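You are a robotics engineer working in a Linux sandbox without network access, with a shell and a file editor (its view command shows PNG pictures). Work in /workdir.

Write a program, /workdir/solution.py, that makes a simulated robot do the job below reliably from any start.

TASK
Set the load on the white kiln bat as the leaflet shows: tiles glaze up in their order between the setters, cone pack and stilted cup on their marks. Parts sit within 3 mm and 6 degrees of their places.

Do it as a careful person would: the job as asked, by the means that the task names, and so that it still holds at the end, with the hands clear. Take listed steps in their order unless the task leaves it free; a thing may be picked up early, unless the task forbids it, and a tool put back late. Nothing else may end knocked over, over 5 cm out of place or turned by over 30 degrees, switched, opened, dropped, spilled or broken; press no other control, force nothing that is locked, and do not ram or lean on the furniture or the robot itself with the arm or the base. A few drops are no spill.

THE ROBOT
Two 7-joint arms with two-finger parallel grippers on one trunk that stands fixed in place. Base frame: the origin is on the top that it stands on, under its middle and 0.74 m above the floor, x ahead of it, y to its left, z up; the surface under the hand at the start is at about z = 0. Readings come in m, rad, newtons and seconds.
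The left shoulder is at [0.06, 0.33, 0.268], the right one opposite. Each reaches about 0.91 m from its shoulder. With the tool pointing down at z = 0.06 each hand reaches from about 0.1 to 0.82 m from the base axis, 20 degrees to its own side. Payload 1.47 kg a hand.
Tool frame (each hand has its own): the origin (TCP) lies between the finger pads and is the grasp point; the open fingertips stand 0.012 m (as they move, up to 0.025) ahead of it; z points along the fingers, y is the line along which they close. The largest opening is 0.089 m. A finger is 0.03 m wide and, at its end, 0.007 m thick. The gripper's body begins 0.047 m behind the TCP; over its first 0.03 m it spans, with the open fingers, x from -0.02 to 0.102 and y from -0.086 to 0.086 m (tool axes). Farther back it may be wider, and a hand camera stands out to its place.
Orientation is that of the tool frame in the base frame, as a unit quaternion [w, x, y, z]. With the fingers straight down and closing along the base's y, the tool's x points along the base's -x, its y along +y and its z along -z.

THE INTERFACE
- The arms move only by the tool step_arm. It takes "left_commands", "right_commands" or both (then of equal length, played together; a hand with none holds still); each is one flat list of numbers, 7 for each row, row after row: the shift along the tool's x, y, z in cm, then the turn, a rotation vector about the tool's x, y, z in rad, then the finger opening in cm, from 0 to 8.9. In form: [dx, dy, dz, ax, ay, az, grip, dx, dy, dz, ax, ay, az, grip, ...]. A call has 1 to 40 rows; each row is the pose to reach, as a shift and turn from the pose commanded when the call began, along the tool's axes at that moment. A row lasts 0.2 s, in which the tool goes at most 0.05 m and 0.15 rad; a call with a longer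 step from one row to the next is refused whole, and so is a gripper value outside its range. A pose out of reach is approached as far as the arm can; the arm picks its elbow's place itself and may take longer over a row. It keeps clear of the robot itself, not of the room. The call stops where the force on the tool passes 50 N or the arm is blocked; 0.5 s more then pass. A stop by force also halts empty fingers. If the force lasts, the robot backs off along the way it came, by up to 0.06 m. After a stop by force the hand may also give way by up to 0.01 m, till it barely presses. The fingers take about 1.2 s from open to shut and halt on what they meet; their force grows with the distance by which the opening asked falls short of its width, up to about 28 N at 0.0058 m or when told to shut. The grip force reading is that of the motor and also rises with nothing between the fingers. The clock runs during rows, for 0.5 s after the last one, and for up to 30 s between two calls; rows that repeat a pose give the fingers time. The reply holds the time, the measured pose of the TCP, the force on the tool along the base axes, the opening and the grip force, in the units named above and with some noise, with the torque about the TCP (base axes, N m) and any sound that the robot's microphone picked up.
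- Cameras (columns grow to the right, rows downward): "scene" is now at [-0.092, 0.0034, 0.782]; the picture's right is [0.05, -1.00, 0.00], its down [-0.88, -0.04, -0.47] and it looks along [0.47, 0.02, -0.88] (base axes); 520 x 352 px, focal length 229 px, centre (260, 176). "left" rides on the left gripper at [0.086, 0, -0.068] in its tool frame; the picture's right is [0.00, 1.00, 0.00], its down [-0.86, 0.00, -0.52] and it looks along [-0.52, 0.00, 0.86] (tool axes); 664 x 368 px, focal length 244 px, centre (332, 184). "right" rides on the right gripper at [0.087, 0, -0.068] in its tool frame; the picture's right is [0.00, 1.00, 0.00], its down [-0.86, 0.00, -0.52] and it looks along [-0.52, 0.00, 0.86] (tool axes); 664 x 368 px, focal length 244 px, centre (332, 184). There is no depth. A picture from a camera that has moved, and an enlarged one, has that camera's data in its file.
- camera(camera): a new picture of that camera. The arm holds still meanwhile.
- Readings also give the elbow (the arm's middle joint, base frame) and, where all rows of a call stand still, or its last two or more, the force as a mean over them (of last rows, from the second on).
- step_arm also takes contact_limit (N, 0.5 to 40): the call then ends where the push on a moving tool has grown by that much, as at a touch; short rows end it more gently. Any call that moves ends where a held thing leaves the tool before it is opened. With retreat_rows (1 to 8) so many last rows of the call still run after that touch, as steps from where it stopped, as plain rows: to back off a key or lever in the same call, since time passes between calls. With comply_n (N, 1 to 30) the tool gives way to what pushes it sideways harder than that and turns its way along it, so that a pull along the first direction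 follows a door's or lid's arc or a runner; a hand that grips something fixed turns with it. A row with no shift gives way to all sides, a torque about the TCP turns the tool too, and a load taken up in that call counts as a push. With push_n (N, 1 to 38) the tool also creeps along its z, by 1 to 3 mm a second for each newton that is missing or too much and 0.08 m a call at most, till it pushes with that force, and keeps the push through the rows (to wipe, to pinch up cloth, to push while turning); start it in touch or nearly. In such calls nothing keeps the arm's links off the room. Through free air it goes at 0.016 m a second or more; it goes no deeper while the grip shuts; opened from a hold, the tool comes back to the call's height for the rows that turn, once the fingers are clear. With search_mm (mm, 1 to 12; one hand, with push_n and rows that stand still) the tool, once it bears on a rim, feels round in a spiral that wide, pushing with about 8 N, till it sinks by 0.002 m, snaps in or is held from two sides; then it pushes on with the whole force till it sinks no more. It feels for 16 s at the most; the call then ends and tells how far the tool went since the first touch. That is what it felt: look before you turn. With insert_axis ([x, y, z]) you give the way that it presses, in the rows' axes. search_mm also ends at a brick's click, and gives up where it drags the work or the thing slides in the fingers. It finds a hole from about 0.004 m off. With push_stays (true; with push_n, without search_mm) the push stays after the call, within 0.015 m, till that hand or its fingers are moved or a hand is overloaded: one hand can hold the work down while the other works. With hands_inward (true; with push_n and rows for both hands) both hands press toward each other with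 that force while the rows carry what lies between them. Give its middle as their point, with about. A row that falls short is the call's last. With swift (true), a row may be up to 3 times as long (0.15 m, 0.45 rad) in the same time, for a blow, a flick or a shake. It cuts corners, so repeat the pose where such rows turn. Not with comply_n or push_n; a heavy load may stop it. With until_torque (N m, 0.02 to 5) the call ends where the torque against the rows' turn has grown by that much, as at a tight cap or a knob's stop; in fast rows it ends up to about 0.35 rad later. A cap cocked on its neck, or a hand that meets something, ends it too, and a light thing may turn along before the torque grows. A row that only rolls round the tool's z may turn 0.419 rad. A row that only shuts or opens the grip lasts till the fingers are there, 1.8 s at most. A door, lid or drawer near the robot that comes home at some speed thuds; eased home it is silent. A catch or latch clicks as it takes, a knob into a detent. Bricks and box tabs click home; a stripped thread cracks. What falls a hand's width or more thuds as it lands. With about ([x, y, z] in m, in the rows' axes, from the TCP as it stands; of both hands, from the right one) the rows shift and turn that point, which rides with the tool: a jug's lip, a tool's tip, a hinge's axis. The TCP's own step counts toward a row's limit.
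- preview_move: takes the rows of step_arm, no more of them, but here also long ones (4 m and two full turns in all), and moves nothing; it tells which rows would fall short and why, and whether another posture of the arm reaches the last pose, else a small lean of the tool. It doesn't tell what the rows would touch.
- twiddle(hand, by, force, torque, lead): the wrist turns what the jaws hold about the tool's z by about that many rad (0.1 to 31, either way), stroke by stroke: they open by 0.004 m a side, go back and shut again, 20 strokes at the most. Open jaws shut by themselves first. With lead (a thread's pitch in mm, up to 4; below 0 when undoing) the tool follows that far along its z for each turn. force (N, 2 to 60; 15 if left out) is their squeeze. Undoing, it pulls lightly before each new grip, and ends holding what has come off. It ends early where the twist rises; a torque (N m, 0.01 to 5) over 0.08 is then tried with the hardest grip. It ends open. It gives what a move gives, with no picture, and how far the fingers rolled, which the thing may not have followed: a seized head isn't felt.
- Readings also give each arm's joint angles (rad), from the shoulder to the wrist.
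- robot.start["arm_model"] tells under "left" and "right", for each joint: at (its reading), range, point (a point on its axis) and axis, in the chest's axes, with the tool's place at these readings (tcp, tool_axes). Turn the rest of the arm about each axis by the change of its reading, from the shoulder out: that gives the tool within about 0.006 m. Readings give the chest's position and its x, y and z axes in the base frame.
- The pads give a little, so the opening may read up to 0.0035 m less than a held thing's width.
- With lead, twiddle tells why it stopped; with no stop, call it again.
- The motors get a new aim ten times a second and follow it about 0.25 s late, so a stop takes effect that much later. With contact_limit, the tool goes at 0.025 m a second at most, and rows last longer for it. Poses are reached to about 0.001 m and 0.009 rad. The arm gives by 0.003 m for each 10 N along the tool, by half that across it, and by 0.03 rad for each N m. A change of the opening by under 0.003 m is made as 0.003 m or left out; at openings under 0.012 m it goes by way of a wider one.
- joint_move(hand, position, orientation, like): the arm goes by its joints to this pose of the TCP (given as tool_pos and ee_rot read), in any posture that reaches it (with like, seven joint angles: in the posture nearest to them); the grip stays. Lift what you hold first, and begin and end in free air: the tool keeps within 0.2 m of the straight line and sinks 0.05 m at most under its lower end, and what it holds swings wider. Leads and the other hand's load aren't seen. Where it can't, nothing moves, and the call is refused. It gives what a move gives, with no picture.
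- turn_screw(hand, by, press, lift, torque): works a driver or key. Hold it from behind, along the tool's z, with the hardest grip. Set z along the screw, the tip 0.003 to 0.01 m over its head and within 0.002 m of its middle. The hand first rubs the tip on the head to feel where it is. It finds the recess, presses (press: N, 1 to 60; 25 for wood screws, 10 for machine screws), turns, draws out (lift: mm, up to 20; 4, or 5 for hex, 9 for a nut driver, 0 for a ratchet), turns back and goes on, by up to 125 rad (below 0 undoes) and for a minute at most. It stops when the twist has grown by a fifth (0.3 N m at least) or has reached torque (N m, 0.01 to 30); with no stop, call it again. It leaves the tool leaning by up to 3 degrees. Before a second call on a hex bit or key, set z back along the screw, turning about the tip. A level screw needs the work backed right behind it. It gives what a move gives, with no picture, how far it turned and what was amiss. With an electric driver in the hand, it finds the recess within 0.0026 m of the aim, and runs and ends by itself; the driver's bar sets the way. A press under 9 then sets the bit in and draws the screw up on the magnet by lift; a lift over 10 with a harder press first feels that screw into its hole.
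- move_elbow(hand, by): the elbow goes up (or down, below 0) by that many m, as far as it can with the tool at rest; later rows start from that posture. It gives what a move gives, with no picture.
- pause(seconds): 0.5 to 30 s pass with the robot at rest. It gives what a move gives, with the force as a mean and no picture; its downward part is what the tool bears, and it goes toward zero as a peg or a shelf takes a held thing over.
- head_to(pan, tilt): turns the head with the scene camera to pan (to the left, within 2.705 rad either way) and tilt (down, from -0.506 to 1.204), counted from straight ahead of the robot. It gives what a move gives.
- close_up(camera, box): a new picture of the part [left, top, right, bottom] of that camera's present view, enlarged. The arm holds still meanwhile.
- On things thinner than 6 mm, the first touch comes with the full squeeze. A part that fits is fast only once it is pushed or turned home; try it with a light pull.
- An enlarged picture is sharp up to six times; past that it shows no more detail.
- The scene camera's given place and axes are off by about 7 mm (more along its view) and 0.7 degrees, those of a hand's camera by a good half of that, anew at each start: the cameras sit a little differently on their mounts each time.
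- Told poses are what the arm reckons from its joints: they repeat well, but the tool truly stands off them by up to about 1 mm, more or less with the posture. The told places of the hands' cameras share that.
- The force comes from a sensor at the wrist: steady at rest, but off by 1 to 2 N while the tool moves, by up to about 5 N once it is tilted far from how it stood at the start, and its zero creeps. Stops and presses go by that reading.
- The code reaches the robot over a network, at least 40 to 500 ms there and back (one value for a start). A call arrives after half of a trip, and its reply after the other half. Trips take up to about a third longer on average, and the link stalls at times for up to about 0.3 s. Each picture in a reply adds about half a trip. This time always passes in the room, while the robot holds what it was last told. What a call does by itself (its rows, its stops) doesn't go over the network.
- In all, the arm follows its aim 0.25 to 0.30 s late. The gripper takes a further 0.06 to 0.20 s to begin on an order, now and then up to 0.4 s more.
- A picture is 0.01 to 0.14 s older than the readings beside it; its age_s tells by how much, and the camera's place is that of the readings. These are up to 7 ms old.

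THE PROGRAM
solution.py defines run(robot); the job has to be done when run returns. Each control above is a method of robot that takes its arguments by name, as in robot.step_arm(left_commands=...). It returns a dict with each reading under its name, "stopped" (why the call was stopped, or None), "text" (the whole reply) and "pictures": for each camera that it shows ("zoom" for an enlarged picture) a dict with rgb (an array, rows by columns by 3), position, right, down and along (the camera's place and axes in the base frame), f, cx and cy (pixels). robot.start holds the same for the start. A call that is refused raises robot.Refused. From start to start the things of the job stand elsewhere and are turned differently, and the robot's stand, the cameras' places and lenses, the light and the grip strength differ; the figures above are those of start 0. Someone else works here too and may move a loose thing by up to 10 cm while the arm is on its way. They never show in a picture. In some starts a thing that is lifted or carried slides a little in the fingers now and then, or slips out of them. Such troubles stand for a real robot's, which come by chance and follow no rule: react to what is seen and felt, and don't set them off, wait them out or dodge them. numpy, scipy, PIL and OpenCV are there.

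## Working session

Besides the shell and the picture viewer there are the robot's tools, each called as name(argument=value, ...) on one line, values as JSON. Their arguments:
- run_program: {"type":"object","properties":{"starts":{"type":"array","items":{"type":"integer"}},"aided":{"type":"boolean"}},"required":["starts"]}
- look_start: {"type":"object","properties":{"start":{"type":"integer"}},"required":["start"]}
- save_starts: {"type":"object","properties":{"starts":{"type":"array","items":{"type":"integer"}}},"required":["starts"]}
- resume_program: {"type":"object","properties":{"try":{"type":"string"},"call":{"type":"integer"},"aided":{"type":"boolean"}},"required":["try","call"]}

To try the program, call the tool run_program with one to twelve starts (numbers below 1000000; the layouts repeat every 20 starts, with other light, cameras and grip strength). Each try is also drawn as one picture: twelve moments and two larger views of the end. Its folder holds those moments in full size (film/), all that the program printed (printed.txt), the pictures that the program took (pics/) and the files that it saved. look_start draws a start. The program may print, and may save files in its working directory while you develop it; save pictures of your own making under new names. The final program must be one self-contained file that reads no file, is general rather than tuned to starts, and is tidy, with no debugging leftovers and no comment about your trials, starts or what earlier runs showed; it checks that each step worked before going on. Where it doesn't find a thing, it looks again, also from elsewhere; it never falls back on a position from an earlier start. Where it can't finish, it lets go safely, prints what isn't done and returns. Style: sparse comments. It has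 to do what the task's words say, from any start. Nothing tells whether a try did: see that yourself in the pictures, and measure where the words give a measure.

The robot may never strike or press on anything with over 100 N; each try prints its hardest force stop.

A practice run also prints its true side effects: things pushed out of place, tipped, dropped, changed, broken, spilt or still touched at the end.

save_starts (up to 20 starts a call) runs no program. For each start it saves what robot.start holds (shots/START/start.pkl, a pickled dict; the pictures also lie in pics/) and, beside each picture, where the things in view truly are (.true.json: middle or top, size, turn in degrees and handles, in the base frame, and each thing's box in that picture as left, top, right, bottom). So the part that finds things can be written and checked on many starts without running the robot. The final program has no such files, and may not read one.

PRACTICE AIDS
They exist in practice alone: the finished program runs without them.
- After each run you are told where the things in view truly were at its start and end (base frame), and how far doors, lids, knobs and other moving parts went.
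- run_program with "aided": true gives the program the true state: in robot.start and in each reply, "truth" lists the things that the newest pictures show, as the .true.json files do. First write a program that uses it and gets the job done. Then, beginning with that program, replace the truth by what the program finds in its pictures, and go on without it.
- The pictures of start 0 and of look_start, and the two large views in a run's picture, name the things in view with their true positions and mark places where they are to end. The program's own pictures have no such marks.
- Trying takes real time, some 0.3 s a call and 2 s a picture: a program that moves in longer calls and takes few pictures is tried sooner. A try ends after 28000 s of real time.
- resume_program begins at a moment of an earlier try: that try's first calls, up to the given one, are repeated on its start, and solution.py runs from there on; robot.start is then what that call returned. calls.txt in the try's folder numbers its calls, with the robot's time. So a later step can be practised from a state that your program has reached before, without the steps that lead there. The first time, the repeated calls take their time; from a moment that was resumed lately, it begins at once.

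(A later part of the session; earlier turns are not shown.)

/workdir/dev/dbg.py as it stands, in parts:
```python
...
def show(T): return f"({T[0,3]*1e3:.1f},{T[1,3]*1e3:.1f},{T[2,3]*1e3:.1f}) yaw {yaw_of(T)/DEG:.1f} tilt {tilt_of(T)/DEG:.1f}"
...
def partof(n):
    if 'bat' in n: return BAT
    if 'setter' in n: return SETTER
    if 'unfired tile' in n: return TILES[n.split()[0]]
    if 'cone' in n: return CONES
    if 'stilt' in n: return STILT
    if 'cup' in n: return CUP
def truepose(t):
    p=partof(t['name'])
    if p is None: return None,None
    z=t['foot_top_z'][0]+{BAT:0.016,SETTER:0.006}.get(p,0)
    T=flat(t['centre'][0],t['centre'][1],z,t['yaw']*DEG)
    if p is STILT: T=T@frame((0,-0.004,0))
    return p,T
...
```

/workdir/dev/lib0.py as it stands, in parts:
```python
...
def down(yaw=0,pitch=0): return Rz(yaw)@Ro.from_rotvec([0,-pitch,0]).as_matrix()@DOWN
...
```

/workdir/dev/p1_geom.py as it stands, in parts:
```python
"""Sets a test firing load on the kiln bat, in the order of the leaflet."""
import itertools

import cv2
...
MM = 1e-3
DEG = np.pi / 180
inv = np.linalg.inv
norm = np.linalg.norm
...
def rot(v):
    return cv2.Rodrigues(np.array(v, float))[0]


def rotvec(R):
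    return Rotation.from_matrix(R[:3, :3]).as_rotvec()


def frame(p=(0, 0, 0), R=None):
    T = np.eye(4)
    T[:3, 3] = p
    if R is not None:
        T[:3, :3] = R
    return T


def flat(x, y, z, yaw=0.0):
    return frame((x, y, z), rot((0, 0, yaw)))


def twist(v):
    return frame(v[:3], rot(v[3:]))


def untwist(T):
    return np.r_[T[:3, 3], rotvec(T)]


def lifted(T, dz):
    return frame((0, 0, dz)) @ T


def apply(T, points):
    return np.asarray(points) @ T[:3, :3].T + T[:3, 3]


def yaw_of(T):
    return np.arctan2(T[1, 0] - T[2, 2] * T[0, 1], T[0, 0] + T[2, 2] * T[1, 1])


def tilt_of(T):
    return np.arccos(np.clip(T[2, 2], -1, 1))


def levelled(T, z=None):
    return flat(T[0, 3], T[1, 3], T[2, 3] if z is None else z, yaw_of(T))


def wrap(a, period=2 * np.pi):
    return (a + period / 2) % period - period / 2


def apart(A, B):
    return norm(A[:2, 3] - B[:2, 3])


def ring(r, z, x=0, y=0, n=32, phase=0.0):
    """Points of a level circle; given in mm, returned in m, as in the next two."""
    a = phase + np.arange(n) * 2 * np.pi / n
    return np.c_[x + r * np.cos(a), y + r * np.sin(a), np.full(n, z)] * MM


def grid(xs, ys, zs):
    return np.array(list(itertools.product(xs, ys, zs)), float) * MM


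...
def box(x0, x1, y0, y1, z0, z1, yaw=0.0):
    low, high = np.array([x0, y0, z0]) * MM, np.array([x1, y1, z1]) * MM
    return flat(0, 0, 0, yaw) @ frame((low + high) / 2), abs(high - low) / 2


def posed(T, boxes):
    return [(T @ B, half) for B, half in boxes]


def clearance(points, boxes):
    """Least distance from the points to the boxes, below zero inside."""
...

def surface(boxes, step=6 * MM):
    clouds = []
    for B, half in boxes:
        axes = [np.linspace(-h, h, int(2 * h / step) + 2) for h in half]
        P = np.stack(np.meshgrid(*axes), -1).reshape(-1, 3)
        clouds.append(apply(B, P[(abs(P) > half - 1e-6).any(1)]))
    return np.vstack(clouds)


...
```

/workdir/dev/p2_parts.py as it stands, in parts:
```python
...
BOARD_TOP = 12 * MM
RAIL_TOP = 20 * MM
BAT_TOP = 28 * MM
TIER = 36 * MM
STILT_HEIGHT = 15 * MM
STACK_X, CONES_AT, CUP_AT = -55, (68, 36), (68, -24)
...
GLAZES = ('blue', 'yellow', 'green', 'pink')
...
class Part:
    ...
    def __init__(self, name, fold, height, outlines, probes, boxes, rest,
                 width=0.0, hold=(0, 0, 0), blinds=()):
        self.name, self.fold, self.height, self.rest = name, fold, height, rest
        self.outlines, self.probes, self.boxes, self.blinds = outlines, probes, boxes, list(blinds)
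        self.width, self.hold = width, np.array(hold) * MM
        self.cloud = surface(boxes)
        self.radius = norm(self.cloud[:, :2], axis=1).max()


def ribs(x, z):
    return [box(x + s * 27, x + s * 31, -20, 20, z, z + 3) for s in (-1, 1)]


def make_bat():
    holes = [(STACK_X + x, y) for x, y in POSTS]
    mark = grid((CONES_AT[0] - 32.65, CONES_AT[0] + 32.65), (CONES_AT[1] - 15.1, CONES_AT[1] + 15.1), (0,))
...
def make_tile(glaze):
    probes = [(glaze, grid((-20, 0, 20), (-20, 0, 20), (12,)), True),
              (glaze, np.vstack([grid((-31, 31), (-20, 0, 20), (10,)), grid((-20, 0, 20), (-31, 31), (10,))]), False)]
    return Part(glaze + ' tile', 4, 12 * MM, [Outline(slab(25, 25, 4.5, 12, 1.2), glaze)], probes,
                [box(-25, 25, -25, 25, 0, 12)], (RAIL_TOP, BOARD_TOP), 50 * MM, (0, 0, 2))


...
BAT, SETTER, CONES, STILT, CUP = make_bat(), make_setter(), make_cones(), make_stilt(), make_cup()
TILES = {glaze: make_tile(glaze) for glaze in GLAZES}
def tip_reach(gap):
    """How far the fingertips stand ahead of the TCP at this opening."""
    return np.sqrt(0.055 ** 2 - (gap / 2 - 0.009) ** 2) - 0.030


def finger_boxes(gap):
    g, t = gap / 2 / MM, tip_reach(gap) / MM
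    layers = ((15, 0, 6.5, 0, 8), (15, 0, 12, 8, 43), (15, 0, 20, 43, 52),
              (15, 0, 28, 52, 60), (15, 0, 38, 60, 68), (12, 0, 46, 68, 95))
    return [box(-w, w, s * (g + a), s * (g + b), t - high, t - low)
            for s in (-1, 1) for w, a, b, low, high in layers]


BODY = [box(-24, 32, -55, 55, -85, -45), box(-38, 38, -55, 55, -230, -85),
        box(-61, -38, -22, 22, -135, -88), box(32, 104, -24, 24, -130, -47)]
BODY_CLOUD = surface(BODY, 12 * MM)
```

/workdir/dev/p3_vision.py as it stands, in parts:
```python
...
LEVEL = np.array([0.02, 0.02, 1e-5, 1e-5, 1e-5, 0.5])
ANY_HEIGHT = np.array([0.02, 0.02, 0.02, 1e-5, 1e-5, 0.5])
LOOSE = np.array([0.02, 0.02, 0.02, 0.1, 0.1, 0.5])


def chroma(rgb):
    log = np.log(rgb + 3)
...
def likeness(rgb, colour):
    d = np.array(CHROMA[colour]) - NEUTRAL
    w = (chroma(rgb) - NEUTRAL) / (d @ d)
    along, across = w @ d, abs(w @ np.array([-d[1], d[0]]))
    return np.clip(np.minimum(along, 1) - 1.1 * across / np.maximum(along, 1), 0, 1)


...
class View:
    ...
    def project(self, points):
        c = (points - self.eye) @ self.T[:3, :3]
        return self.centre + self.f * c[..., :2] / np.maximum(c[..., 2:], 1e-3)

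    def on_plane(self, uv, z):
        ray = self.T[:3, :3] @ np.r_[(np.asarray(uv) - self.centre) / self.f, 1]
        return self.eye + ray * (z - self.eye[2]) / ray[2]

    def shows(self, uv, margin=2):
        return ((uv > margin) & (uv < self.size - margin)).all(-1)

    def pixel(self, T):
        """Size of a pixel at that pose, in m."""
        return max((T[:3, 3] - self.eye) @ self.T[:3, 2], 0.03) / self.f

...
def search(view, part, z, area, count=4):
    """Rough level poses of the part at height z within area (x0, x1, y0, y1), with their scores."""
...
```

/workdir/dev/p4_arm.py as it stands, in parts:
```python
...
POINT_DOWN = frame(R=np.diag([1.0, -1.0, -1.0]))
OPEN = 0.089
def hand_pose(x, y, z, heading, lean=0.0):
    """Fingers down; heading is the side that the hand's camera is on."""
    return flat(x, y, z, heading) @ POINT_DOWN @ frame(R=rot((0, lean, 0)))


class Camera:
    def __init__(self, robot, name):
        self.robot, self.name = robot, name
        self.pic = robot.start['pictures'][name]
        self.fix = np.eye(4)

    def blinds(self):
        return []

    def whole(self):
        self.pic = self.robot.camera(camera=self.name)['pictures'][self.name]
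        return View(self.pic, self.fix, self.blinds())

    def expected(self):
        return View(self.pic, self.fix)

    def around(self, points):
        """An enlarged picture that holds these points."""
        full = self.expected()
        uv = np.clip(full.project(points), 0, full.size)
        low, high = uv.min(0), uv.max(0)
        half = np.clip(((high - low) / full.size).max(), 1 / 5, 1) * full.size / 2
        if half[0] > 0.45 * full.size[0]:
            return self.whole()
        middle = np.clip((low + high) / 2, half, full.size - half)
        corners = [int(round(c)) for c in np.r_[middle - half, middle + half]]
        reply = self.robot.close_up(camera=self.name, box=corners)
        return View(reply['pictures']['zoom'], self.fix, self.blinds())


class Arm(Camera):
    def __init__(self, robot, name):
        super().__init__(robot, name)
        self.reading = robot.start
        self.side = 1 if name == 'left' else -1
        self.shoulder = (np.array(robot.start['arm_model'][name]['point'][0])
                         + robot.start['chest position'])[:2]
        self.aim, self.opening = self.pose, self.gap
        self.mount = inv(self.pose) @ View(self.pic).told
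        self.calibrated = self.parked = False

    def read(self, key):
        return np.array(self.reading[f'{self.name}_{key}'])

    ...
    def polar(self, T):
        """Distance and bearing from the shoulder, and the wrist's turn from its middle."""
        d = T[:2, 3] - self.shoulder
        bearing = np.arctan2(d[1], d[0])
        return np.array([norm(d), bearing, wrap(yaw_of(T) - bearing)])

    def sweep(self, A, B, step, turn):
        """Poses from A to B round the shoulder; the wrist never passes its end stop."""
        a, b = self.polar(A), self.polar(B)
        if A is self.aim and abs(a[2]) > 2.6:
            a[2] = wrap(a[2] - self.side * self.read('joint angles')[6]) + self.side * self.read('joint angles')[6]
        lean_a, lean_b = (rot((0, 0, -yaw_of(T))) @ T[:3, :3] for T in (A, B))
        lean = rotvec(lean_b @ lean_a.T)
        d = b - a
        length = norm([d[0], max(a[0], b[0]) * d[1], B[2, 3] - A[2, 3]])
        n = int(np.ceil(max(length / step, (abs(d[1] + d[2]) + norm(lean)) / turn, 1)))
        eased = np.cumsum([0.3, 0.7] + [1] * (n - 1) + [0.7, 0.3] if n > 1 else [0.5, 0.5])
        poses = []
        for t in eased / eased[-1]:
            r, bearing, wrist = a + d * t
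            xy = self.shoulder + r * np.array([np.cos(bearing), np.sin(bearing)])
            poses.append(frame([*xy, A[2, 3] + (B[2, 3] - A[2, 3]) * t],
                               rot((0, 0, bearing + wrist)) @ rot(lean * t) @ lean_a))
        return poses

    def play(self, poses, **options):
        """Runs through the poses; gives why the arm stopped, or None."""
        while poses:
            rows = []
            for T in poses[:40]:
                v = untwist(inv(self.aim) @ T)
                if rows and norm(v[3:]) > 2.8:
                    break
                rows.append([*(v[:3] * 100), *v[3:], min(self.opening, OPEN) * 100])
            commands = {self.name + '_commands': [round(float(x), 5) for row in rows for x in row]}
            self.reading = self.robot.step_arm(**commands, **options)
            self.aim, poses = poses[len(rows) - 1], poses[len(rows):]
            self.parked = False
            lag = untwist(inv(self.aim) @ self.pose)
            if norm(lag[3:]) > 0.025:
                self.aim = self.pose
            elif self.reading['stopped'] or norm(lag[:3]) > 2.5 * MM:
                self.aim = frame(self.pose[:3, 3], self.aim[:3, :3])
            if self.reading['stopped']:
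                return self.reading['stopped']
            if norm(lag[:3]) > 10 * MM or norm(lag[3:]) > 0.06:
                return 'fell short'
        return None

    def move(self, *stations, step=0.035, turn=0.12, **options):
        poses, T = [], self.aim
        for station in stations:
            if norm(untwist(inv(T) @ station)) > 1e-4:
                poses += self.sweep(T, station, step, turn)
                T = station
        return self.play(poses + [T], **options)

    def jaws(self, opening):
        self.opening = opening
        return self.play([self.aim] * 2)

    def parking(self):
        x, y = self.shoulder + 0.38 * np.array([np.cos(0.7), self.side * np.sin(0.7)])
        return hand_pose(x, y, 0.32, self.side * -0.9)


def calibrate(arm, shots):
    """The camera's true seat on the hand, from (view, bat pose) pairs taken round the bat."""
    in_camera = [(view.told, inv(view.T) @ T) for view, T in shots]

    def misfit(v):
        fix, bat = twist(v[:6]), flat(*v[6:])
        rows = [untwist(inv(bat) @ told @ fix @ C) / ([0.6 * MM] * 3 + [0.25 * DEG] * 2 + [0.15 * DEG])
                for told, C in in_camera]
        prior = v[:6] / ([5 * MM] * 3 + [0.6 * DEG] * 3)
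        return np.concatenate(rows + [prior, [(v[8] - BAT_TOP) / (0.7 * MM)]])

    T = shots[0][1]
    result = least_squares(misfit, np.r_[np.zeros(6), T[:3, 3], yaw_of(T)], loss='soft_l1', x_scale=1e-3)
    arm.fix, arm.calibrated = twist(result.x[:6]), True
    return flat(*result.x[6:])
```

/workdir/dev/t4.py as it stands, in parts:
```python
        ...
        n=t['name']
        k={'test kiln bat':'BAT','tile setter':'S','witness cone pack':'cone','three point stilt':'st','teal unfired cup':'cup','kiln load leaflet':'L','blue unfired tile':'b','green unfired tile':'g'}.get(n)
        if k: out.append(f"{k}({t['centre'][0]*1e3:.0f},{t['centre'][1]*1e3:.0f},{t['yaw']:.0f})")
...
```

```bash
cd /workdir; python3 - <<'E'
s=open('dev/p2_parts.py').read()
s=s.replace("""grid((-20, 0, 20), (-31, 31), (10,))]), False)]""","""grid((-20, 0, 20), (-31, 31), (10,))]), False),
              (glaze, ring(46, 10, n=12), False)]""")
s=s.replace("""        self.radius = norm(self.cloud[:, :2], axis=1).max()
""","""        self.radius = norm(self.cloud[:, :2], axis=1).max()
        low, high = self.cloud.min(0) / MM, self.cloud.max(0) / MM
        self.bounds = box(*np.c_[low, high].ravel())
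        self.corners = grid(*np.c_[low - 8, high + 8])

    def turns(self):
        n = self.fold or 24
        return [flat(0, 0, 0, 2 * np.pi * k / n) for k in range(n)]
""")
s=s.replace("""BODY_CLOUD = surface(BODY, 12 * MM)
""","""

@functools.lru_cache(None)
def hand_cloud(gap):
    return np.vstack([surface(finger_boxes(gap), 8 * MM), surface(BODY, 12 * MM)])
""")
open('dev/p2_parts.py','w').write(s)
s=open('dev/p1_geom.py').read()
s=s.replace("import itertools\n","import functools\nimport itertools\n")
s=s.replace('''def surface(''','''def rise_needed(points, boxes, margin):
    """How far the points have to go up to pass over the upright boxes."""
    rise = 0.0
    for B, half in boxes:
        over = (abs((points - B[:3, 3]) @ B[:3, :2]) < half[:2] + margin).all(1)
        if over.any():
            rise = max(rise, B[2, 3] + abs(B[2, :3]) @ half + margin - points[over, 2].min())
    return rise


def surface(''')
open('dev/p1_geom.py','w').write(s)

s=open('dev/p3_vision.py').read()
s=s.replace("""LOOSE = np.array([0.02, 0.02, 0.02, 0.1, 0.1, 0.5])
""","""LOOSE = np.array([0.02, 0.02, 0.02, 0.1, 0.1, 0.5])
GRIPPED = np.array([0.01, 0.001, 0.01, 0.003, 0.2, 0.02])
FROZEN = np.array([3e-5, 3e-5, 3e-5, 1e-4, 1e-4, 1e-4])
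""")
s+='''def best(fits):
    return max(fits, key=lambda found: found[1])


def either_way(part, T):
    return [T, T @ flat(0, 0, 0, np.pi)] if part is CONES else [T]


def detect(view, part, area, heights, give=LEVEL, blinds=(), count=3):
    """Poses at which the picture shows the part, each with its sureness, the surest first."""
    found = []
    for z in heights:
        for rough, score in search(view, part, z, area, count):
            if score > 0.4:
                T, quality = best(fit(view, part, T, give, blinds=blinds) for T in either_way(part, rough))
                found.append((T, quality * min(score / 0.7, 1)))
    return sorted(found, key=lambda pair: -pair[1])


def settle(view, part, T, heights, blinds=()):
    """The pose lying level at one of the heights, unless a free pose fits clearly better."""
    free, agreed = best(fit(view, part, guess, LOOSE, blinds=blinds) for guess in either_way(part, T))
    near = [z for z in heights if abs(z - free[2, 3]) < 10 * MM or abs(z - T[2, 3]) < MM]
    level = [fit(view, part, levelled(free, z), blinds=blinds) for z in near]
    odd = tilt_of(free) > 2.5 * DEG or all(abs(z - free[2, 3]) > 2 * MM for z in near)
    return best(level + [(free, agreed - 0.08)] * (odd or not level))


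def near(T, reach):
    return T[0, 3] - reach, T[0, 3] + reach, T[1, 3] - reach, T[1, 3] + reach


# ---------------------------------------------------------------- the leaflet

LEAN = 30 * DEG
# The tile drawn in steps 2, 4, 6 and 8, from the middle of the sheet's lower edge.
PANELS = np.array([(up * np.sin(LEAN), left, up * np.cos(LEAN))
                   for left, up in ((81, 227), (-79, 227), (161, 140), (1, 140))]) * MM
LEAFLET = [box(z * np.tan(LEAN) - 3, 195, -212, 212, z, z + 19) for z in range(0, 266, 19)]


def read_leaflet(view):
    """The glazes in the order of the steps and the leaflet's pose, or None."""
    blobs = {}
    for glaze in GLAZES:
        _, _, stats, centres = cv2.connectedComponentsWithStats((likeness(view.rgb, glaze) > 0.45).astype(np.uint8))
        sizes = [n * view.pixel(frame(view.on_plane(uv, PANELS[0, 2]))) ** 2 for n, uv in zip(stats[:, 4], centres)]
        blobs[glaze] = [centres[i] + 0.5 for i in np.argsort(sizes)[::-1] if 150e-6 < sizes[i] < 1000e-6][:4]
    drawn = PANELS[:, :2] @ (1, 1j)
    least, reading = 12 * MM, None
    for order in itertools.permutations(GLAZES):
        for uvs in itertools.product(*(blobs[glaze] for glaze in order)):
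            seen = np.array([view.on_plane(uv, z)[:2] @ (1, 1j) for uv, z in zip(uvs, PANELS[:, 2])])
            yaw = np.angle(np.vdot(drawn - drawn.mean(), seen - seen.mean()))
            foot = seen - drawn * np.exp(1j * yaw)
            misfit = abs(foot - foot.mean()).max()
            if misfit < least and abs(yaw) < 70 * DEG:
                least, reading = misfit, (order, flat(foot.mean().real, foot.mean().imag, 0, yaw))
    return reading


'''
s=s.replace("""    near = [z for z in heights if abs(z - free[2, 3]) < 10 * MM or abs(z - T[2, 3]) < MM]
    level = [fit(view, part, levelled(free, z), blinds=blinds) for z in near]
    odd = tilt_of(free) > 2.5 * DEG or all(abs(z - free[2, 3]) > 2 * MM for z in near)
    return best(level + [(free, agreed - 0.08)] * (odd or not level))""","""    likely = [z for z in heights if abs(z - free[2, 3]) < 10 * MM or abs(z - T[2, 3]) < MM]
    fits = [fit(view, part, levelled(free, z), blinds=blinds) for z in likely]
    if tilt_of(free) > 2.5 * DEG or all(abs(z - free[2, 3]) > 2 * MM for z in likely):
        fits.append((free, agreed - 0.08))
    return best(fits)""")
open('dev/p3_vision.py','w').write(s)

s=open('dev/p4_arm.py').read()
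a=s.index("    def sweep("); b=s.index("    def play(")
s=s[:a]+'''    def sweep(self, goal, step, turn=0.11):
        """Poses from here to the goal, round the shoulder; the wrist never passes its end stop."""
        a, b = self.polar(self.aim), self.polar(goal)
        if abs(a[2]) > 2.6:
            joint = self.side * self.read('joint angles')[6]
            a[2] = joint + wrap(a[2] - joint)
        lean_a, lean_b = (rot((0, 0, -yaw_of(T))) @ T[:3, :3] for T in (self.aim, goal))
        lean, d, rise = rotvec(lean_b @ lean_a.T), b - a, goal[2, 3] - self.aim[2, 3]
        length = norm([d[0], max(a[0], b[0]) * d[1], rise])
        poses = []
        for t in eased(max(length / step, (abs(d[1] + d[2]) + norm(lean)) / turn)):
            r, bearing, wrist = a + d * t
            x, y = self.shoulder + r * np.array([np.cos(bearing), np.sin(bearing)])
            poses.append(frame((x, y, self.aim[2, 3] + rise * t), rot((0, 0, bearing + wrist)) @ rot(lean * t) @ lean_a))
        return poses

'''+s[b:]
a=s.index("    def move("); b=s.index("    def jaws(")
s=s[:a]+'''    def move(self, goal, step=0.02, **options):
        return self.play(line(self.aim, goal, step) + [goal], **options)

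'''+s[b:]
s=s.replace('''class Camera:''','''def eased(rows):
    """Shares of the way after each row, with a soft start and stop."""
    n = int(np.ceil(rows))
    way = np.cumsum([0.3, 0.7] + [1] * (n - 2) + [0.7, 0.3] if n > 1 else [0.5, 0.5])
    return way / way[-1]


def line(A, B, step, turn=0.08):
    v = untwist(inv(A) @ B)
    if norm(v) < 1e-4:
        return []
    return [A @ twist(v * t) for t in eased(max(norm(v[:3]) / step, norm(v[3:]) / turn))]


class Camera:''')
s=s.replace("        self.calibrated = self.parked = False\n","        self.parked = False\n")
s=s.replace("""    arm.fix, arm.calibrated = twist(result.x[:6]), True
    return flat(*result.x[6:])""","""    return twist(result.x[:6]), flat(*result.x[6:]), abs(result.fun).max()""")
s=s.replace('''def calibrate(arm, shots):
    """The camera's true seat on the hand, from (view, bat pose) pairs taken round the bat."""''','''def calibrate(shots):
    """The camera's true seat, the bat's pose and the worst misfit, from (view, bat pose) pairs."""''')
open('dev/p4_arm.py','w').write(s)
E
cat > dev/p5_job.py <<'E'
# ---------------------------------------------------------------- the job

HOVER = 35 * MM
SURE = 0.5
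TOLERANCE = 1.8 * MM, 3.5 * DEG


class Mishap(Exception):
    """Something went wrong that another attempt may put right."""


class Stuck(Exception):
    """The job cannot go on."""


class Thing:
    def __init__(self, part, pose):
        self.part, self.pose = part, pose
        self.seat = None  # its pose on the bat, once it is set

    @property
    def boxes(self):
        return posed(self.pose, self.part.boxes)

    @property
    def corners(self):
        return apply(self.pose, self.part.corners)


class Step:
    def __init__(self, part, x, y, z):
        self.part, self.place = part, flat(x * MM, y * MM, z)
        self.thing, self.done = None, False

    def error(self, seat):
        """Distance and angle by which this pose on the bat misses the place."""
        off = inv(self.place) @ seat
        turn = abs(wrap(yaw_of(off), 2 * np.pi / self.part.fold)) if self.part.fold else 0
        return norm(off[:3, 3]), np.hypot(turn, tilt_of(off))


class Plan:
    """The arm, its tool's pose in the part's frame, and the part's symmetric turns at both ends."""

    def __init__(self, cost, arm, grasp, opening, at_pick, at_goal):
        self.cost, self.arm, self.grasp, self.opening = cost, arm, grasp, opening
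        self.at_pick, self.at_goal = at_pick, at_goal


def steps_for(order):
    steps = []
    for tier, glaze in enumerate(order):
        if tier:
            steps.append(Step(SETTER, STACK_X, 0, (tier - 1) * TIER))
        steps.append(Step(TILES[glaze], STACK_X, 0, tier * TIER))
    return steps + [Step(CONES, *CONES_AT, 0), Step(STILT, *CUP_AT, 0), Step(CUP, *CUP_AT, STILT_HEIGHT)]


def grasps(part):
    """Tool poses in the part's frame, each with what it costs."""
    for heading in (0, np.pi)[:1 + part.fold % 2]:
        for lean in (0, 0.25, -0.25):
            tip = frame(part.hold + (0, 0, 0.015 * abs(lean)))
            yield tip @ hand_pose(0, 0, 0, heading, lean) @ frame((0, 0, -tip_reach(part.width))), 12 * abs(lean)


def strain(arm, T):
    """How awkward this pose is for the arm."""
    r = arm.polar(T @ frame((0, 0, -0.27)))[0]
    wrist = abs(arm.polar(T)[2])
    if not 0.17 < r < 0.70 or wrist > 2.85:
        return np.inf
    return (max(0.25 - r, 0) / 0.025) ** 2 + (max(r - 0.55, 0) / 0.08) ** 2 + (max(wrist - 2.0, 0) / 0.5) ** 2


class Job:
    def __init__(self, robot):
        self.robot = robot
        self.scene = Camera(robot, 'scene')
        self.arms = [Arm(robot, 'left'), Arm(robot, 'right')]
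        self.bat = self.leaflet = None
        self.things, self.steps = [], []
        self.vacated, self.failures = [], []
        self.held = None

    # ------------------------------------------------------------ what is known

    def others(self, thing=None):
        return [t for t in self.things + [self.bat] if t not in (thing, None)]

    def boxes(self, but=None):
        return [b for t in self.others(but) for b in t.boxes]

    def blinds(self, thing):
        """What may hide the thing: all that reaches above its top's level or its foot."""
        return [b for t in self.others(thing) if t is not self.bat and apart(t.pose, thing.pose) < 0.25
                for b in t.boxes]

    def leaflet_boxes(self):
        return [] if self.leaflet is None else posed(self.leaflet, LEAFLET)

    def loose(self, part=None):
        return [t for t in self.things if t.seat is None and part in (None, t.part)]

    def missing(self):
        wanted = [step.part for step in self.steps]
        for thing in self.things:
            wanted.remove(thing.part)
        return wanted

    def heights(self, part):
        """Where the part's origin may lie: on its usual supports, on the bat, on the stack or the table."""
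        stilts = part.rest[-1] - BOARD_TOP
        tops = [t.pose[2, 3] + TIER for t in self.things if t.part is SETTER and t.seat is not None]
        return list(part.rest) + [z + stilts for z in [BAT_TOP, 0] + tops[-1:]]

    def move_bat(self, T):
        self.bat.pose = T
        for thing in self.things:
            if thing.seat is not None:
                thing.pose = T @ thing.seat

    def is_free(self, part, T, but=None):
        """No known thing stands where this one is thought to be."""
        core = apply(T, part.cloud[::7])
        return clearance(core, self.leaflet_boxes()) > 0 and all(
            apart(T, t.pose) > 0.3 * (part.radius + t.part.radius) or abs(T[2, 3] - t.pose[2, 3]) > 0.03
            for t in self.others(but) if t is not self.bat)

    # ------------------------------------------------------------ moving about

    def travel(self, arm, goal):
        """Takes the hand to the goal over everything; a load is kept as low as is safe."""
        load = self.held
        cloud = hand_cloud(load.part.width if load else round(max(arm.opening, arm.gap), 2))[::2]
        margin, step = (12 * MM, 0.016) if load else (25 * MM, 0.03)
        if load:
            cloud = np.vstack([cloud, apply(inv(self.grip), load.part.cloud)])
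        boxes = [b for t in self.others(load) for b in posed(t.pose, [t.part.bounds])]
        boxes += self.leaflet_boxes() + [box(-2000, 2000, -2000, 2000, 0, RAIL_TOP / MM)]
        path = arm.sweep(goal, step)
        z = np.array([T[2, 3] + rise_needed(apply(T, cloud), boxes, margin) for T in path])
        z = np.maximum(z, np.maximum(np.r_[z[1:], 0], np.r_[0, z[:-1]]))
        z = np.minimum(np.maximum.accumulate(z), np.maximum.accumulate(z[::-1])[::-1])
        z = (z - 0.018 * abs(np.subtract.outer(*[np.arange(len(z))] * 2))).max(1)
        path = [lifted(T, height - T[2, 3]) for T, height in zip(path, z)]
        path = line(arm.aim, lifted(arm.aim, max(z[0] - arm.aim[2, 3], 0)), step) + path
        self.expect(arm, arm.play(path + line(path[-1], goal, step) + [goal]))

    def expect(self, arm, stopped):
        """Raises if the load has gone or the move was cut short."""
        if self.held and arm.gap < self.held.part.width - 5 * MM:
            lost, self.held = self.held, None
            lost.pose = arm.pose @ inv(self.grip)
            self.forget(lost)
            raise Mishap('it slipped out of the fingers')
        if stopped:
            raise Mishap(f'the {arm.name} arm stopped: {stopped}')

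    def forget(self, thing):
        self.things.remove(thing)
        self.last_seen = thing.pose
        for step in self.steps:
            if step.thing is thing:
                step.thing, step.done = None, False

    def park(self, arm):
        if not arm.parked:
            self.travel(arm, arm.parking())
            arm.parked = True

    def use(self, arm):
        for other in self.arms:
            if other is not arm:
                self.park(other)

    def view_over(self, T, height):
        """A hand camera's picture of the place from that height."""
        poses = [(arm, hand_pose(T[0, 3], T[1, 3], height, arm.polar(T)[1] + turn) @ frame((-0.03, 0, 0)))
                 for arm in self.arms for turn in (-1.6, 0, 1.6, -2.4, 2.4)]
        arm, pose = min(poses, key=lambda option: strain(*option) + option[0].parked + 100 * rise_needed(
            apply(option[1], hand_cloud(OPEN)), self.leaflet_boxes(), 0.03))
        if strain(arm, pose) == np.inf:
            return None
        self.use(arm)
        self.travel(arm, pose)
        return arm.whole()

    # ------------------------------------------------------------ looking

    def find_bat_and_leaflet(self):
        order = None
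        for head in (None, (0, 0.95), (0.4, 1.05), (-0.4, 1.05)):
            if head:
                self.robot.head_to(pan=head[0], tilt=head[1])
            for rough, _ in search(self.scene.whole(), BAT, BAT_TOP, (0.1, 0.65, -0.55, 0.55), 3):
                if not self.bat:
                    view = self.scene.around(frame(rough[:3, 3])[:3, 3] + grid((-170, 170), (-170, 170), (0,)))
                    for T, sure in detect(view, BAT, near(rough, 0.06), BAT.rest, ANY_HEIGHT)[:1]:
                        if sure > SURE:
                            self.bat, self.bat_in_scene = Thing(BAT, levelled(T, BAT_TOP)), (view.told, T)
            for aside in (0, 0.25, -0.25) if self.bat else ():
                zone = self.bat.pose[:3, 3] + (0, aside, 0) + grid((180, 480), (-300, 300), (0, 220))
                order, self.leaflet = read_leaflet(self.scene.around(zone)) or (None, None)
                if order:
                    return order
        raise Stuck('the leaflet could not be read' if self.bat else 'the kiln bat was not found')

    def sight_bat(self, view, give=LEVEL):
        """The bat's pose as this picture shows it, or None."""
        blinds = self.blinds(self.bat)
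        T, quality = fit(view, BAT, self.bat.pose, give, 8 * MM, blinds)
        if quality < 0.7:
            T, quality = best([(T, quality)] + detect(view, BAT, near(T, 0.13), BAT.rest, give, blinds))
        return T if quality > SURE else None

    def calibrate(self, arm):
        self.use(arm)
        for _ in range(3):
            shots = []
            for wrist, height, lean in ((1.9, 0.17, 0), (0, 0.2, 0.35), (0, 0.15, 0), (-1.9, 0.16, 0)):
                x, y = self.bat.pose[:2, 3]
                over = hand_pose(x, y, height, arm.polar(self.bat.pose)[1] - arm.side * wrist)
                self.travel(arm, over @ frame((0.1 * lean - 0.035, 0, 0), rot((0, lean, 0))))
                view = arm.around(self.bat.corners) if shots else arm.whole()
                T = self.sight_bat(view, LOOSE)
                if T is not None:
                    shots.append((view, T))
                    self.move_bat(levelled(T, BAT_TOP))
            if len(shots) == 4:
                fix, bat, misfit = calibrate(shots)
                if misfit < 5:
                    arm.fix = fix
                    return self.move_bat(levelled(bat, BAT_TOP))
        raise Stuck(f'the {arm.name} camera could not be checked against the bat')

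    def align_scene(self):
        told, seen = self.bat_in_scene
        if apart(seen, self.bat.pose) < 0.04 and abs(wrap(yaw_of(seen) - yaw_of(self.bat.pose))) < 3 * DEG:
            shift = self.bat.pose @ inv(seen)
            self.scene.fix = inv(told) @ shift @ told
            self.leaflet = levelled(shift @ self.leaflet, 0)

    def outlooks(self, spot):
        """Groups of (picture, area), first of the spot, then of all the work top, then from the hands."""
        middle = self.bat.pose
        for height in (0.17, 0.26) if spot is not None else ():
            view = self.view_over(spot, max(height, spot[2, 3] + 0.08))
            if view:
                yield [(view, near(spot, 0.18))]
        for arm in self.arms:
            self.park(arm)
        windows = [frame(middle[:3, 3] + (0.05, aside, 0)) for aside in (-0.27, 0, 0.27)]
        yield [(self.scene.around(apply(W, grid((-200, 200), (-200, 200), (0,)))), near(W, 0.22)) for W in windows]
        for ahead, aside in itertools.product((0.03, 0.14, -0.05), (0.2, -0.2, 0)):
            spot = frame(middle[:3, 3] + (ahead, aside, 0))
            view = self.view_over(spot, 0.24)
            if view:
                yield [(view, near(spot, 0.24))]

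    def hunt(self, spot=None):
        """Looks for the missing parts until all are found or there is nowhere left to look."""
        for group in self.outlooks(spot):
            for part in dict.fromkeys(self.missing()):
                heights = part.rest if spot is None else self.heights(part)
                found = [pair for view, area in group for pair in detect(view, part, area, heights, count=4)]
                for T, sure in sorted(found, key=lambda pair: -pair[1]):
                    if sure > SURE and part in self.missing() and self.is_free(part, T):
                        self.things.append(Thing(part, T))
            if not self.missing():
                return

    def refresh(self, view, things):
        """Follows those of the things that the picture shows elsewhere."""
        for thing in things:
            if not view.shows(view.project(thing.pose[:3, 3]), 10) or view.pixel(thing.pose) > 1.5 * MM:
                continue
            blinds = self.blinds(thing)
            T, quality = fit(view, thing.part, thing.pose, reach=8 * MM, blinds=blinds)
            if quality < 0.7:
                found = detect(view, thing.part, near(thing.pose, 0.13), thing.part.rest, blinds=blinds)
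                T, quality = best([(T, quality)] + [(T, sure) for T, sure in found if self.is_free(thing.part, T, thing)])
            if quality > 0.65:
                thing.pose = T

    def measure(self, arm, thing):
        """Looks closely at the thing from where the hand is; forgets it if it is not there."""
        view, blinds = arm.around(thing.corners), self.blinds(thing)
        heights = [thing.pose[2, 3]] + self.heights(thing.part)
        T, quality = settle(view, thing.part, thing.pose, heights, blinds)
        if quality < 0.7:
            for rough, _ in detect(view, thing.part, near(thing.pose, 0.03), heights[:1], blinds=blinds)[:1]:
                T, quality = best([(T, quality), settle(view, thing.part, rough, heights, blinds)])
        if quality < SURE:
            self.forget(thing)
            raise Mishap('it is not where it was')
        thing.pose = T

    # ------------------------------------------------------------ planning

    def stations(self, thing, pose):
        """For each grasp, the part's turns at this pose that leave the hand room, with opening and cost."""
        part = thing.part
        boxes = [(B, half) for B, half in self.boxes(thing) + self.leaflet_boxes()
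                 if B[2, 3] + half[2] > pose[2, 3] + MM and apart(B, pose) - norm(half[:2]) < 0.15]
        table = []
        for grasp, _ in grasps(part):
            table.append([])
            for turn in part.turns():
                tool = pose @ turn @ grasp
                for spare, cost in ((16 * MM, 0), (9 * MM, 3)):
                    room = clearance(apply(tool, hand_cloud(part.width + spare)), boxes)
                    if room > 1.5 * MM:
                        crowding = (max(10 * MM - room, 0) / (4 * MM)) ** 2
                        table[-1].append((turn, tool, part.width + spare, cost + crowding))
                        break
        return table

    def plan(self, thing, start, goal):
        """The easiest way to take the thing from start to goal in one grasp, or None."""
        plans = []
        for (grasp, price), picks, puts in zip(grasps(thing.part), self.stations(thing, start), self.stations(thing, goal)):
            for arm in self.arms:
                ends = [(turn, tool, opening, cost + strain(arm, tool)) for turn, tool, opening, cost in puts]
                for at_pick, pick, opening, cost in picks:
                    cost += price + strain(arm, pick) + 0.5 * arm.parked
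                    cost += 0.3 * abs(arm.polar(pick)[2] - arm.polar(arm.aim)[2])
                    cost += 6 * sum(a is arm and norm(untwist(inv(T) @ pick)) < 0.15 for a, T in self.failures)
                    for at_goal, put, release, more in ends:
                        turning = abs((arm.polar(put) - arm.polar(pick))[1:].sum())
                        plans.append(Plan(cost + more + 0.4 * turning, arm, grasp, (opening, release), at_pick, at_goal))
        return min((p for p in plans if p.cost < np.inf), key=lambda p: p.cost, default=None)

    def spots(self, thing):
        """Free places on the board at which the thing could be put down."""
        for T in [thing.pose] * (thing.seat is None and abs(thing.pose[2, 3] - thing.part.rest[-1]) < MM) + self.vacated:
            for yaw in np.arange(0, 2 * np.pi / (thing.part.fold or 12), np.pi / 4):
                spot = flat(T[0, 3], T[1, 3], thing.part.rest[-1], yaw)
                if clearance(apply(spot, thing.part.cloud), self.boxes(thing)) > 8 * MM:
                    yield spot

    def detour(self, thing, goal):
        """A (thing, spot) whose moving makes the step possible: a turn of the thing, or a neighbour's removal."""
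        blocking = [t for t in self.loose() if t is not thing and clearance(apply(goal, thing.part.cloud), t.boxes) < 3 * MM]
        routes = []
        for spot in () if blocking else self.spots(thing):
            first = self.plan(thing, thing.pose, spot)
            second = first and self.plan(thing, spot, goal)
            if second:
                routes.append((first.cost + second.cost, thing, spot))
        neighbours = sorted((t for t in self.loose() if t is not thing),
                            key=lambda t: min(apart(t.pose, thing.pose), apart(t.pose, goal)) - t.part.radius)
        for other in () if routes else blocking or neighbours[:2]:
            for spot in self.spots(other):
                plan = min(apart(spot, thing.pose), apart(spot, goal)) > 0.13 and self.plan(other, other.pose, spot)
                if plan:
                    routes.append((plan.cost, other, spot))
            if routes:
                break
        if not routes:
            raise Stuck(f'no hand can take the {thing.part.name} to its place')
        return min(routes, key=lambda route: route[0])[1:]

    # ------------------------------------------------------------ handling

    def approach(self, thing, goal):
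        """Brings a hand over the thing and finds it exactly; gives the plan, or None if there is none."""
        plan = self.plan(thing, thing.pose, goal)
        for _ in range(4):
            if not plan:
                return None
            arm, tool = plan.arm, thing.pose @ plan.at_pick @ plan.grasp
            self.use(arm)
            self.trying = arm, tool
            arm.opening = plan.opening[0]
            self.travel(arm, lifted(tool, max(0.06, thing.part.height + 0.015)))
            self.refresh(arm.whole(), self.loose())
            if apart(thing.pose @ plan.grasp, tool) < 0.03:
                self.measure(arm, thing)
            plan = self.plan(thing, thing.pose, goal)
            if plan and plan.arm is arm:
                change = untwist(inv(tool) @ thing.pose @ plan.at_pick @ plan.grasp)
                if norm(change[:3]) < 0.015 and norm(change[3:]) < 0.3:
                    return plan
        raise Mishap('it does not keep still')

    def pick(self, thing, plan):
        arm, part = plan.arm, thing.part
        thing.pose = thing.pose @ plan.at_pick
        tool = thing.pose @ plan.grasp
        arm.opening = plan.opening[0]
        self.expect(arm, arm.move(lifted(tool, arm.aim[2, 3] - tool[2, 3])))
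        self.expect(arm, arm.move(tool, 5 * MM, contact_limit=5))
        arm.jaws(part.width - 8 * MM)
        if abs(arm.gap - part.width) > 4 * MM:
            raise Mishap('the fingers did not close on it')
        view = arm.around(thing.corners)
        T, quality = fit(view, part, thing.pose, LEVEL if tilt_of(thing.pose) < DEG else LOOSE)
        if quality < 0.35 or apart(T, thing.pose) > 8 * MM:
            raise Mishap('it does not sit rightly in the fingers')
        if abs(T[2, 3] - part.rest[-1]) < MM and part not in TILES.values():
            self.vacated.append(T)
        self.held, self.holder, self.grip, self.origin = thing, arm, inv(T) @ arm.pose, T
        thing.seat = None
        self.expect(arm, arm.move(lifted(arm.aim, 0.02), 8 * MM))

    def regauge(self, arm, view):
        """Updates how the load sits in the fingers, if the picture shows that it has slid."""
        part, T = self.held.part, arm.pose @ inv(self.grip)
        kept, agreed = fit(view, part, T, FROZEN)
        slid, quality = fit(view, part, T, GRIPPED)
        if quality < 0.7:
            pads = arm.pose @ frame((0, 0, tip_reach(part.width) - 8 * MM))
            guesses = [pads @ frame((x, 0, z), rot((0, a, 0))) @ inv(pads) @ T
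                       for x in (-6 * MM, 0, 6 * MM) for z in (0, 6 * MM) for a in (-0.2, 0, 0.2)]
            slid, quality = best([(slid, quality)] + [fit(view, part, guess, GRIPPED) for guess in guesses])
        if quality > max(agreed + 0.1, 0.4):
            self.grip = inv(slid) @ arm.pose
        self.held.pose = arm.pose @ inv(self.grip)

    def sight_place(self, view, step):
        """Where the step's part has to go, from its support as this picture shows it."""
        below = [s.thing for s in self.steps if s.part is SETTER and s.done and step.place[0, 3] < 0][-1:]
        for support in below:
            T, quality = fit(view, SETTER, support.pose, blinds=self.held.boxes)
            if quality > SURE:
                wish = untwist(inv(support.seat) @ step.place)
                wish[5] = wrap(wish[5], np.pi)
                self.move_bat(levelled(T @ inv(support.seat), BAT_TOP))
                off = inv(support.seat) @ step.place
                shift = np.clip(off[:2, 3], -0.6 * MM, 0.6 * MM)
                turn = np.clip(wrap(yaw_of(off), np.pi), -0.4 * DEG, 0.4 * DEG)
                return T @ flat(*shift, TIER, yaw_of(off) - wrap(yaw_of(off), np.pi) + turn)
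        T = self.sight_bat(view)
        if T is None:
            raise Mishap('the bat is not where it was')
        self.move_bat(T)
        return T @ step.place

    def lower(self, arm, goal):
        """Lowers the load till it touches; gives how far above the goal that was."""
        tool = goal @ self.grip
        stopped = arm.move(lifted(tool, 12 * MM), 5 * MM, contact_limit=4)
        stopped = stopped or arm.move(lifted(tool, -6 * MM), 2 * MM, contact_limit=3)
        self.expect(arm, None)
        return arm.pose[2, 3] - tool[2, 3] if stopped else None

    def release(self, arm, opening):
        thing, self.held = self.held, None
        thing.pose = arm.pose @ inv(self.grip)
        arm.jaws(opening)
        self.expect(arm, arm.move(lifted(arm.aim, max(0.06, thing.part.height + 0.015)), 0.012))
        return thing

    def put(self, plan, goal, step=None):
        arm = plan.arm
        for _ in range(7):
            hover = lifted(goal @ plan.at_goal @ self.grip, HOVER)
            self.travel(arm, hover)
            view = arm.whole()
            self.regauge(arm, view)
            if step:
                goal = self.sight_place(view, step)
            change = untwist(inv(hover) @ lifted(goal @ plan.at_goal @ self.grip, HOVER))
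            if norm(change[:3]) > 4 * MM or norm(change[3:]) > 3 * DEG:
                continue
            height = self.lower(arm, goal @ plan.at_goal)
            if height is not None and height < 2.5 * MM:
                self.release(arm, plan.opening[1]).pose = goal @ plan.at_goal
                return
            self.expect(arm, arm.move(lifted(arm.aim, 0.02), 8 * MM))
        raise Mishap('it does not settle on its place')

    def inspect(self, arm, step):
        """Measures the step's part on the bat; done only if it is well within the tolerance."""
        view = arm.whole()
        T = self.sight_bat(view)
        self.measure(arm, step.thing)
        if T is not None:
            self.move_bat(T)
        seat = inv(self.bat.pose) @ step.thing.pose
        self.refresh(view, [t for t in self.loose() if t is not step.thing])
        step.done = all(np.less(step.error(seat), TOLERANCE))
        step.thing.seat = seat if step.done else None
        if not step.done:
            raise Mishap('it sits {:.1f} mm and {:.1f} degrees off'.format(*np.divide(step.error(seat), (MM, DEG))))

    def attempt(self, step):
        if not self.loose(step.part):
            raise Stuck(f'the {step.part.name} was not found')
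        goal = self.bat.pose @ step.place
        thing = step.thing = step.thing or min(self.loose(step.part), key=lambda t: apart(t.pose, goal))
        covered = clearance(apply(goal, step.part.cloud), [b for t in self.loose() if t is not thing for b in t.boxes]) < 3 * MM
        plan = not covered and self.approach(thing, goal)
        if plan:
            self.pick(thing, plan)
            self.put(plan, goal, step)
            self.inspect(plan.arm, step)
        else:
            thing, spot = self.detour(thing, goal)
            plan = self.approach(thing, spot)
            if plan:
                self.pick(thing, plan)
                self.put(plan, spot)

    def recover(self):
        """Empties the hand and takes it up, clear of the work."""
        if self.held:
            arm = self.holder
            spot = next(self.spots(self.held), self.origin) if apart(self.origin, self.bat.pose) < 0.1 else self.origin
            self.travel(arm, lifted(spot @ self.grip, 0.015))
            self.lower(arm, spot)
            self.release(arm, self.held.part.width + 12 * MM)
        for arm in self.arms:
            if not arm.parked:
                if arm.opening < arm.gap + 4 * MM:
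                    arm.jaws(min(arm.gap + 14 * MM, OPEN))
                if arm.aim[2, 3] < 0.2:
                    arm.move(lifted(arm.aim, 0.06), 0.012)

    def do(self):
        for arm in self.arms:
            self.park(arm)
        self.steps = steps_for(self.find_bat_and_leaflet())
        for arm in self.arms:
            self.calibrate(arm)
        self.align_scene()
        self.hunt()
        for step in self.steps:
            for _ in range(8):
                self.trying = self.last_seen = None
                try:
                    self.attempt(step)
                except Mishap as mishap:
                    print(f'{step.part.name}: {mishap}')
                    if self.trying and 'stopped' in str(mishap):
                        self.failures.append(self.trying)
                    self.recover()
                    if self.last_seen is not None:
                        self.hunt(self.last_seen)
                if step.done:
                    break
            else:
                raise Stuck(f'the {step.part.name} could not be set')


def run(robot):
    job = Job(robot)
    try:
        job.do()
        print('The load is set.')
    except (Stuck, Mishap, robot.Refused) as trouble:
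        print(f'Stopped: {trouble}.')
        print('Not done:', ', '.join(step.part.name for step in job.steps if not step.done) or 'the whole load')
        job.recover()
    for arm in job.arms:
        job.park(arm)
E
cat > dev/x_log.py <<'E'


# ---- development logging
import pickle, time, traceback
_LOG=open('log.txt','w'); _REC=[]; _ST=dict(call=0,t=0.0,depth=0,truth=None,job=None)
def _say(*a):
    print(f"[{_ST['call']:3d} {_ST['t']:6.1f}]"+'  '*_ST['depth'],*a,file=_LOG,flush=True)
def _show(T): return 'None' if T is None else f"({T[0,3]*1e3:.1f},{T[1,3]*1e3:.1f},{T[2,3]*1e3:.1f} y{yaw_of(T)/DEG:.1f} t{np.arccos(min(1,abs(T[2,2])))/DEG:.1f})"
def _v(T): return str(np.round(untwist(T)*[1e3,1e3,1e3,57.3,57.3,57.3],1).tolist())
class _Robot:
    def __init__(s,r): s._r=r; s.start=r.start; s.Refused=r.Refused; s._seen={}
    def __getattr__(s,n):
        f=getattr(s._r,n)
        def g(**k):
            _ST['call']+=1
            r=f(**k); _ST['t']=r.get('time_s',_ST['t'])
            for p in (r.get('pictures') or {}).values(): p['call']=_ST['call']
            tx=r.get('text','')
            for ln in tx.split('\n'):
                if 'sound' in ln.lower() or 'heard' in ln.lower(): _say('SOUND',ln[:200])
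            if r.get('truth'): _ST['truth']=r['truth']; _REC.append(('truth',_ST['call'],r['truth']))
            return r
        return g
_V=View.__init__
def _vi(s,pic,*a,**k): _V(s,pic,*a,**k); s.call=pic.get('call',0)
View.__init__=_vi
_fit=fit
def fit(view,part,T,give=LEVEL,reach=5*MM,blinds=()):
    R=_fit(view,part,T,give,reach,blinds)
    _REC.append(('fit',view.call,part.name,view.T,view.blinds+list(blinds),T,np.array(give),reach,R))
    return R
_play=Arm.play
def _p(s,poses,**o):
    why=_play(s,poses,**o)
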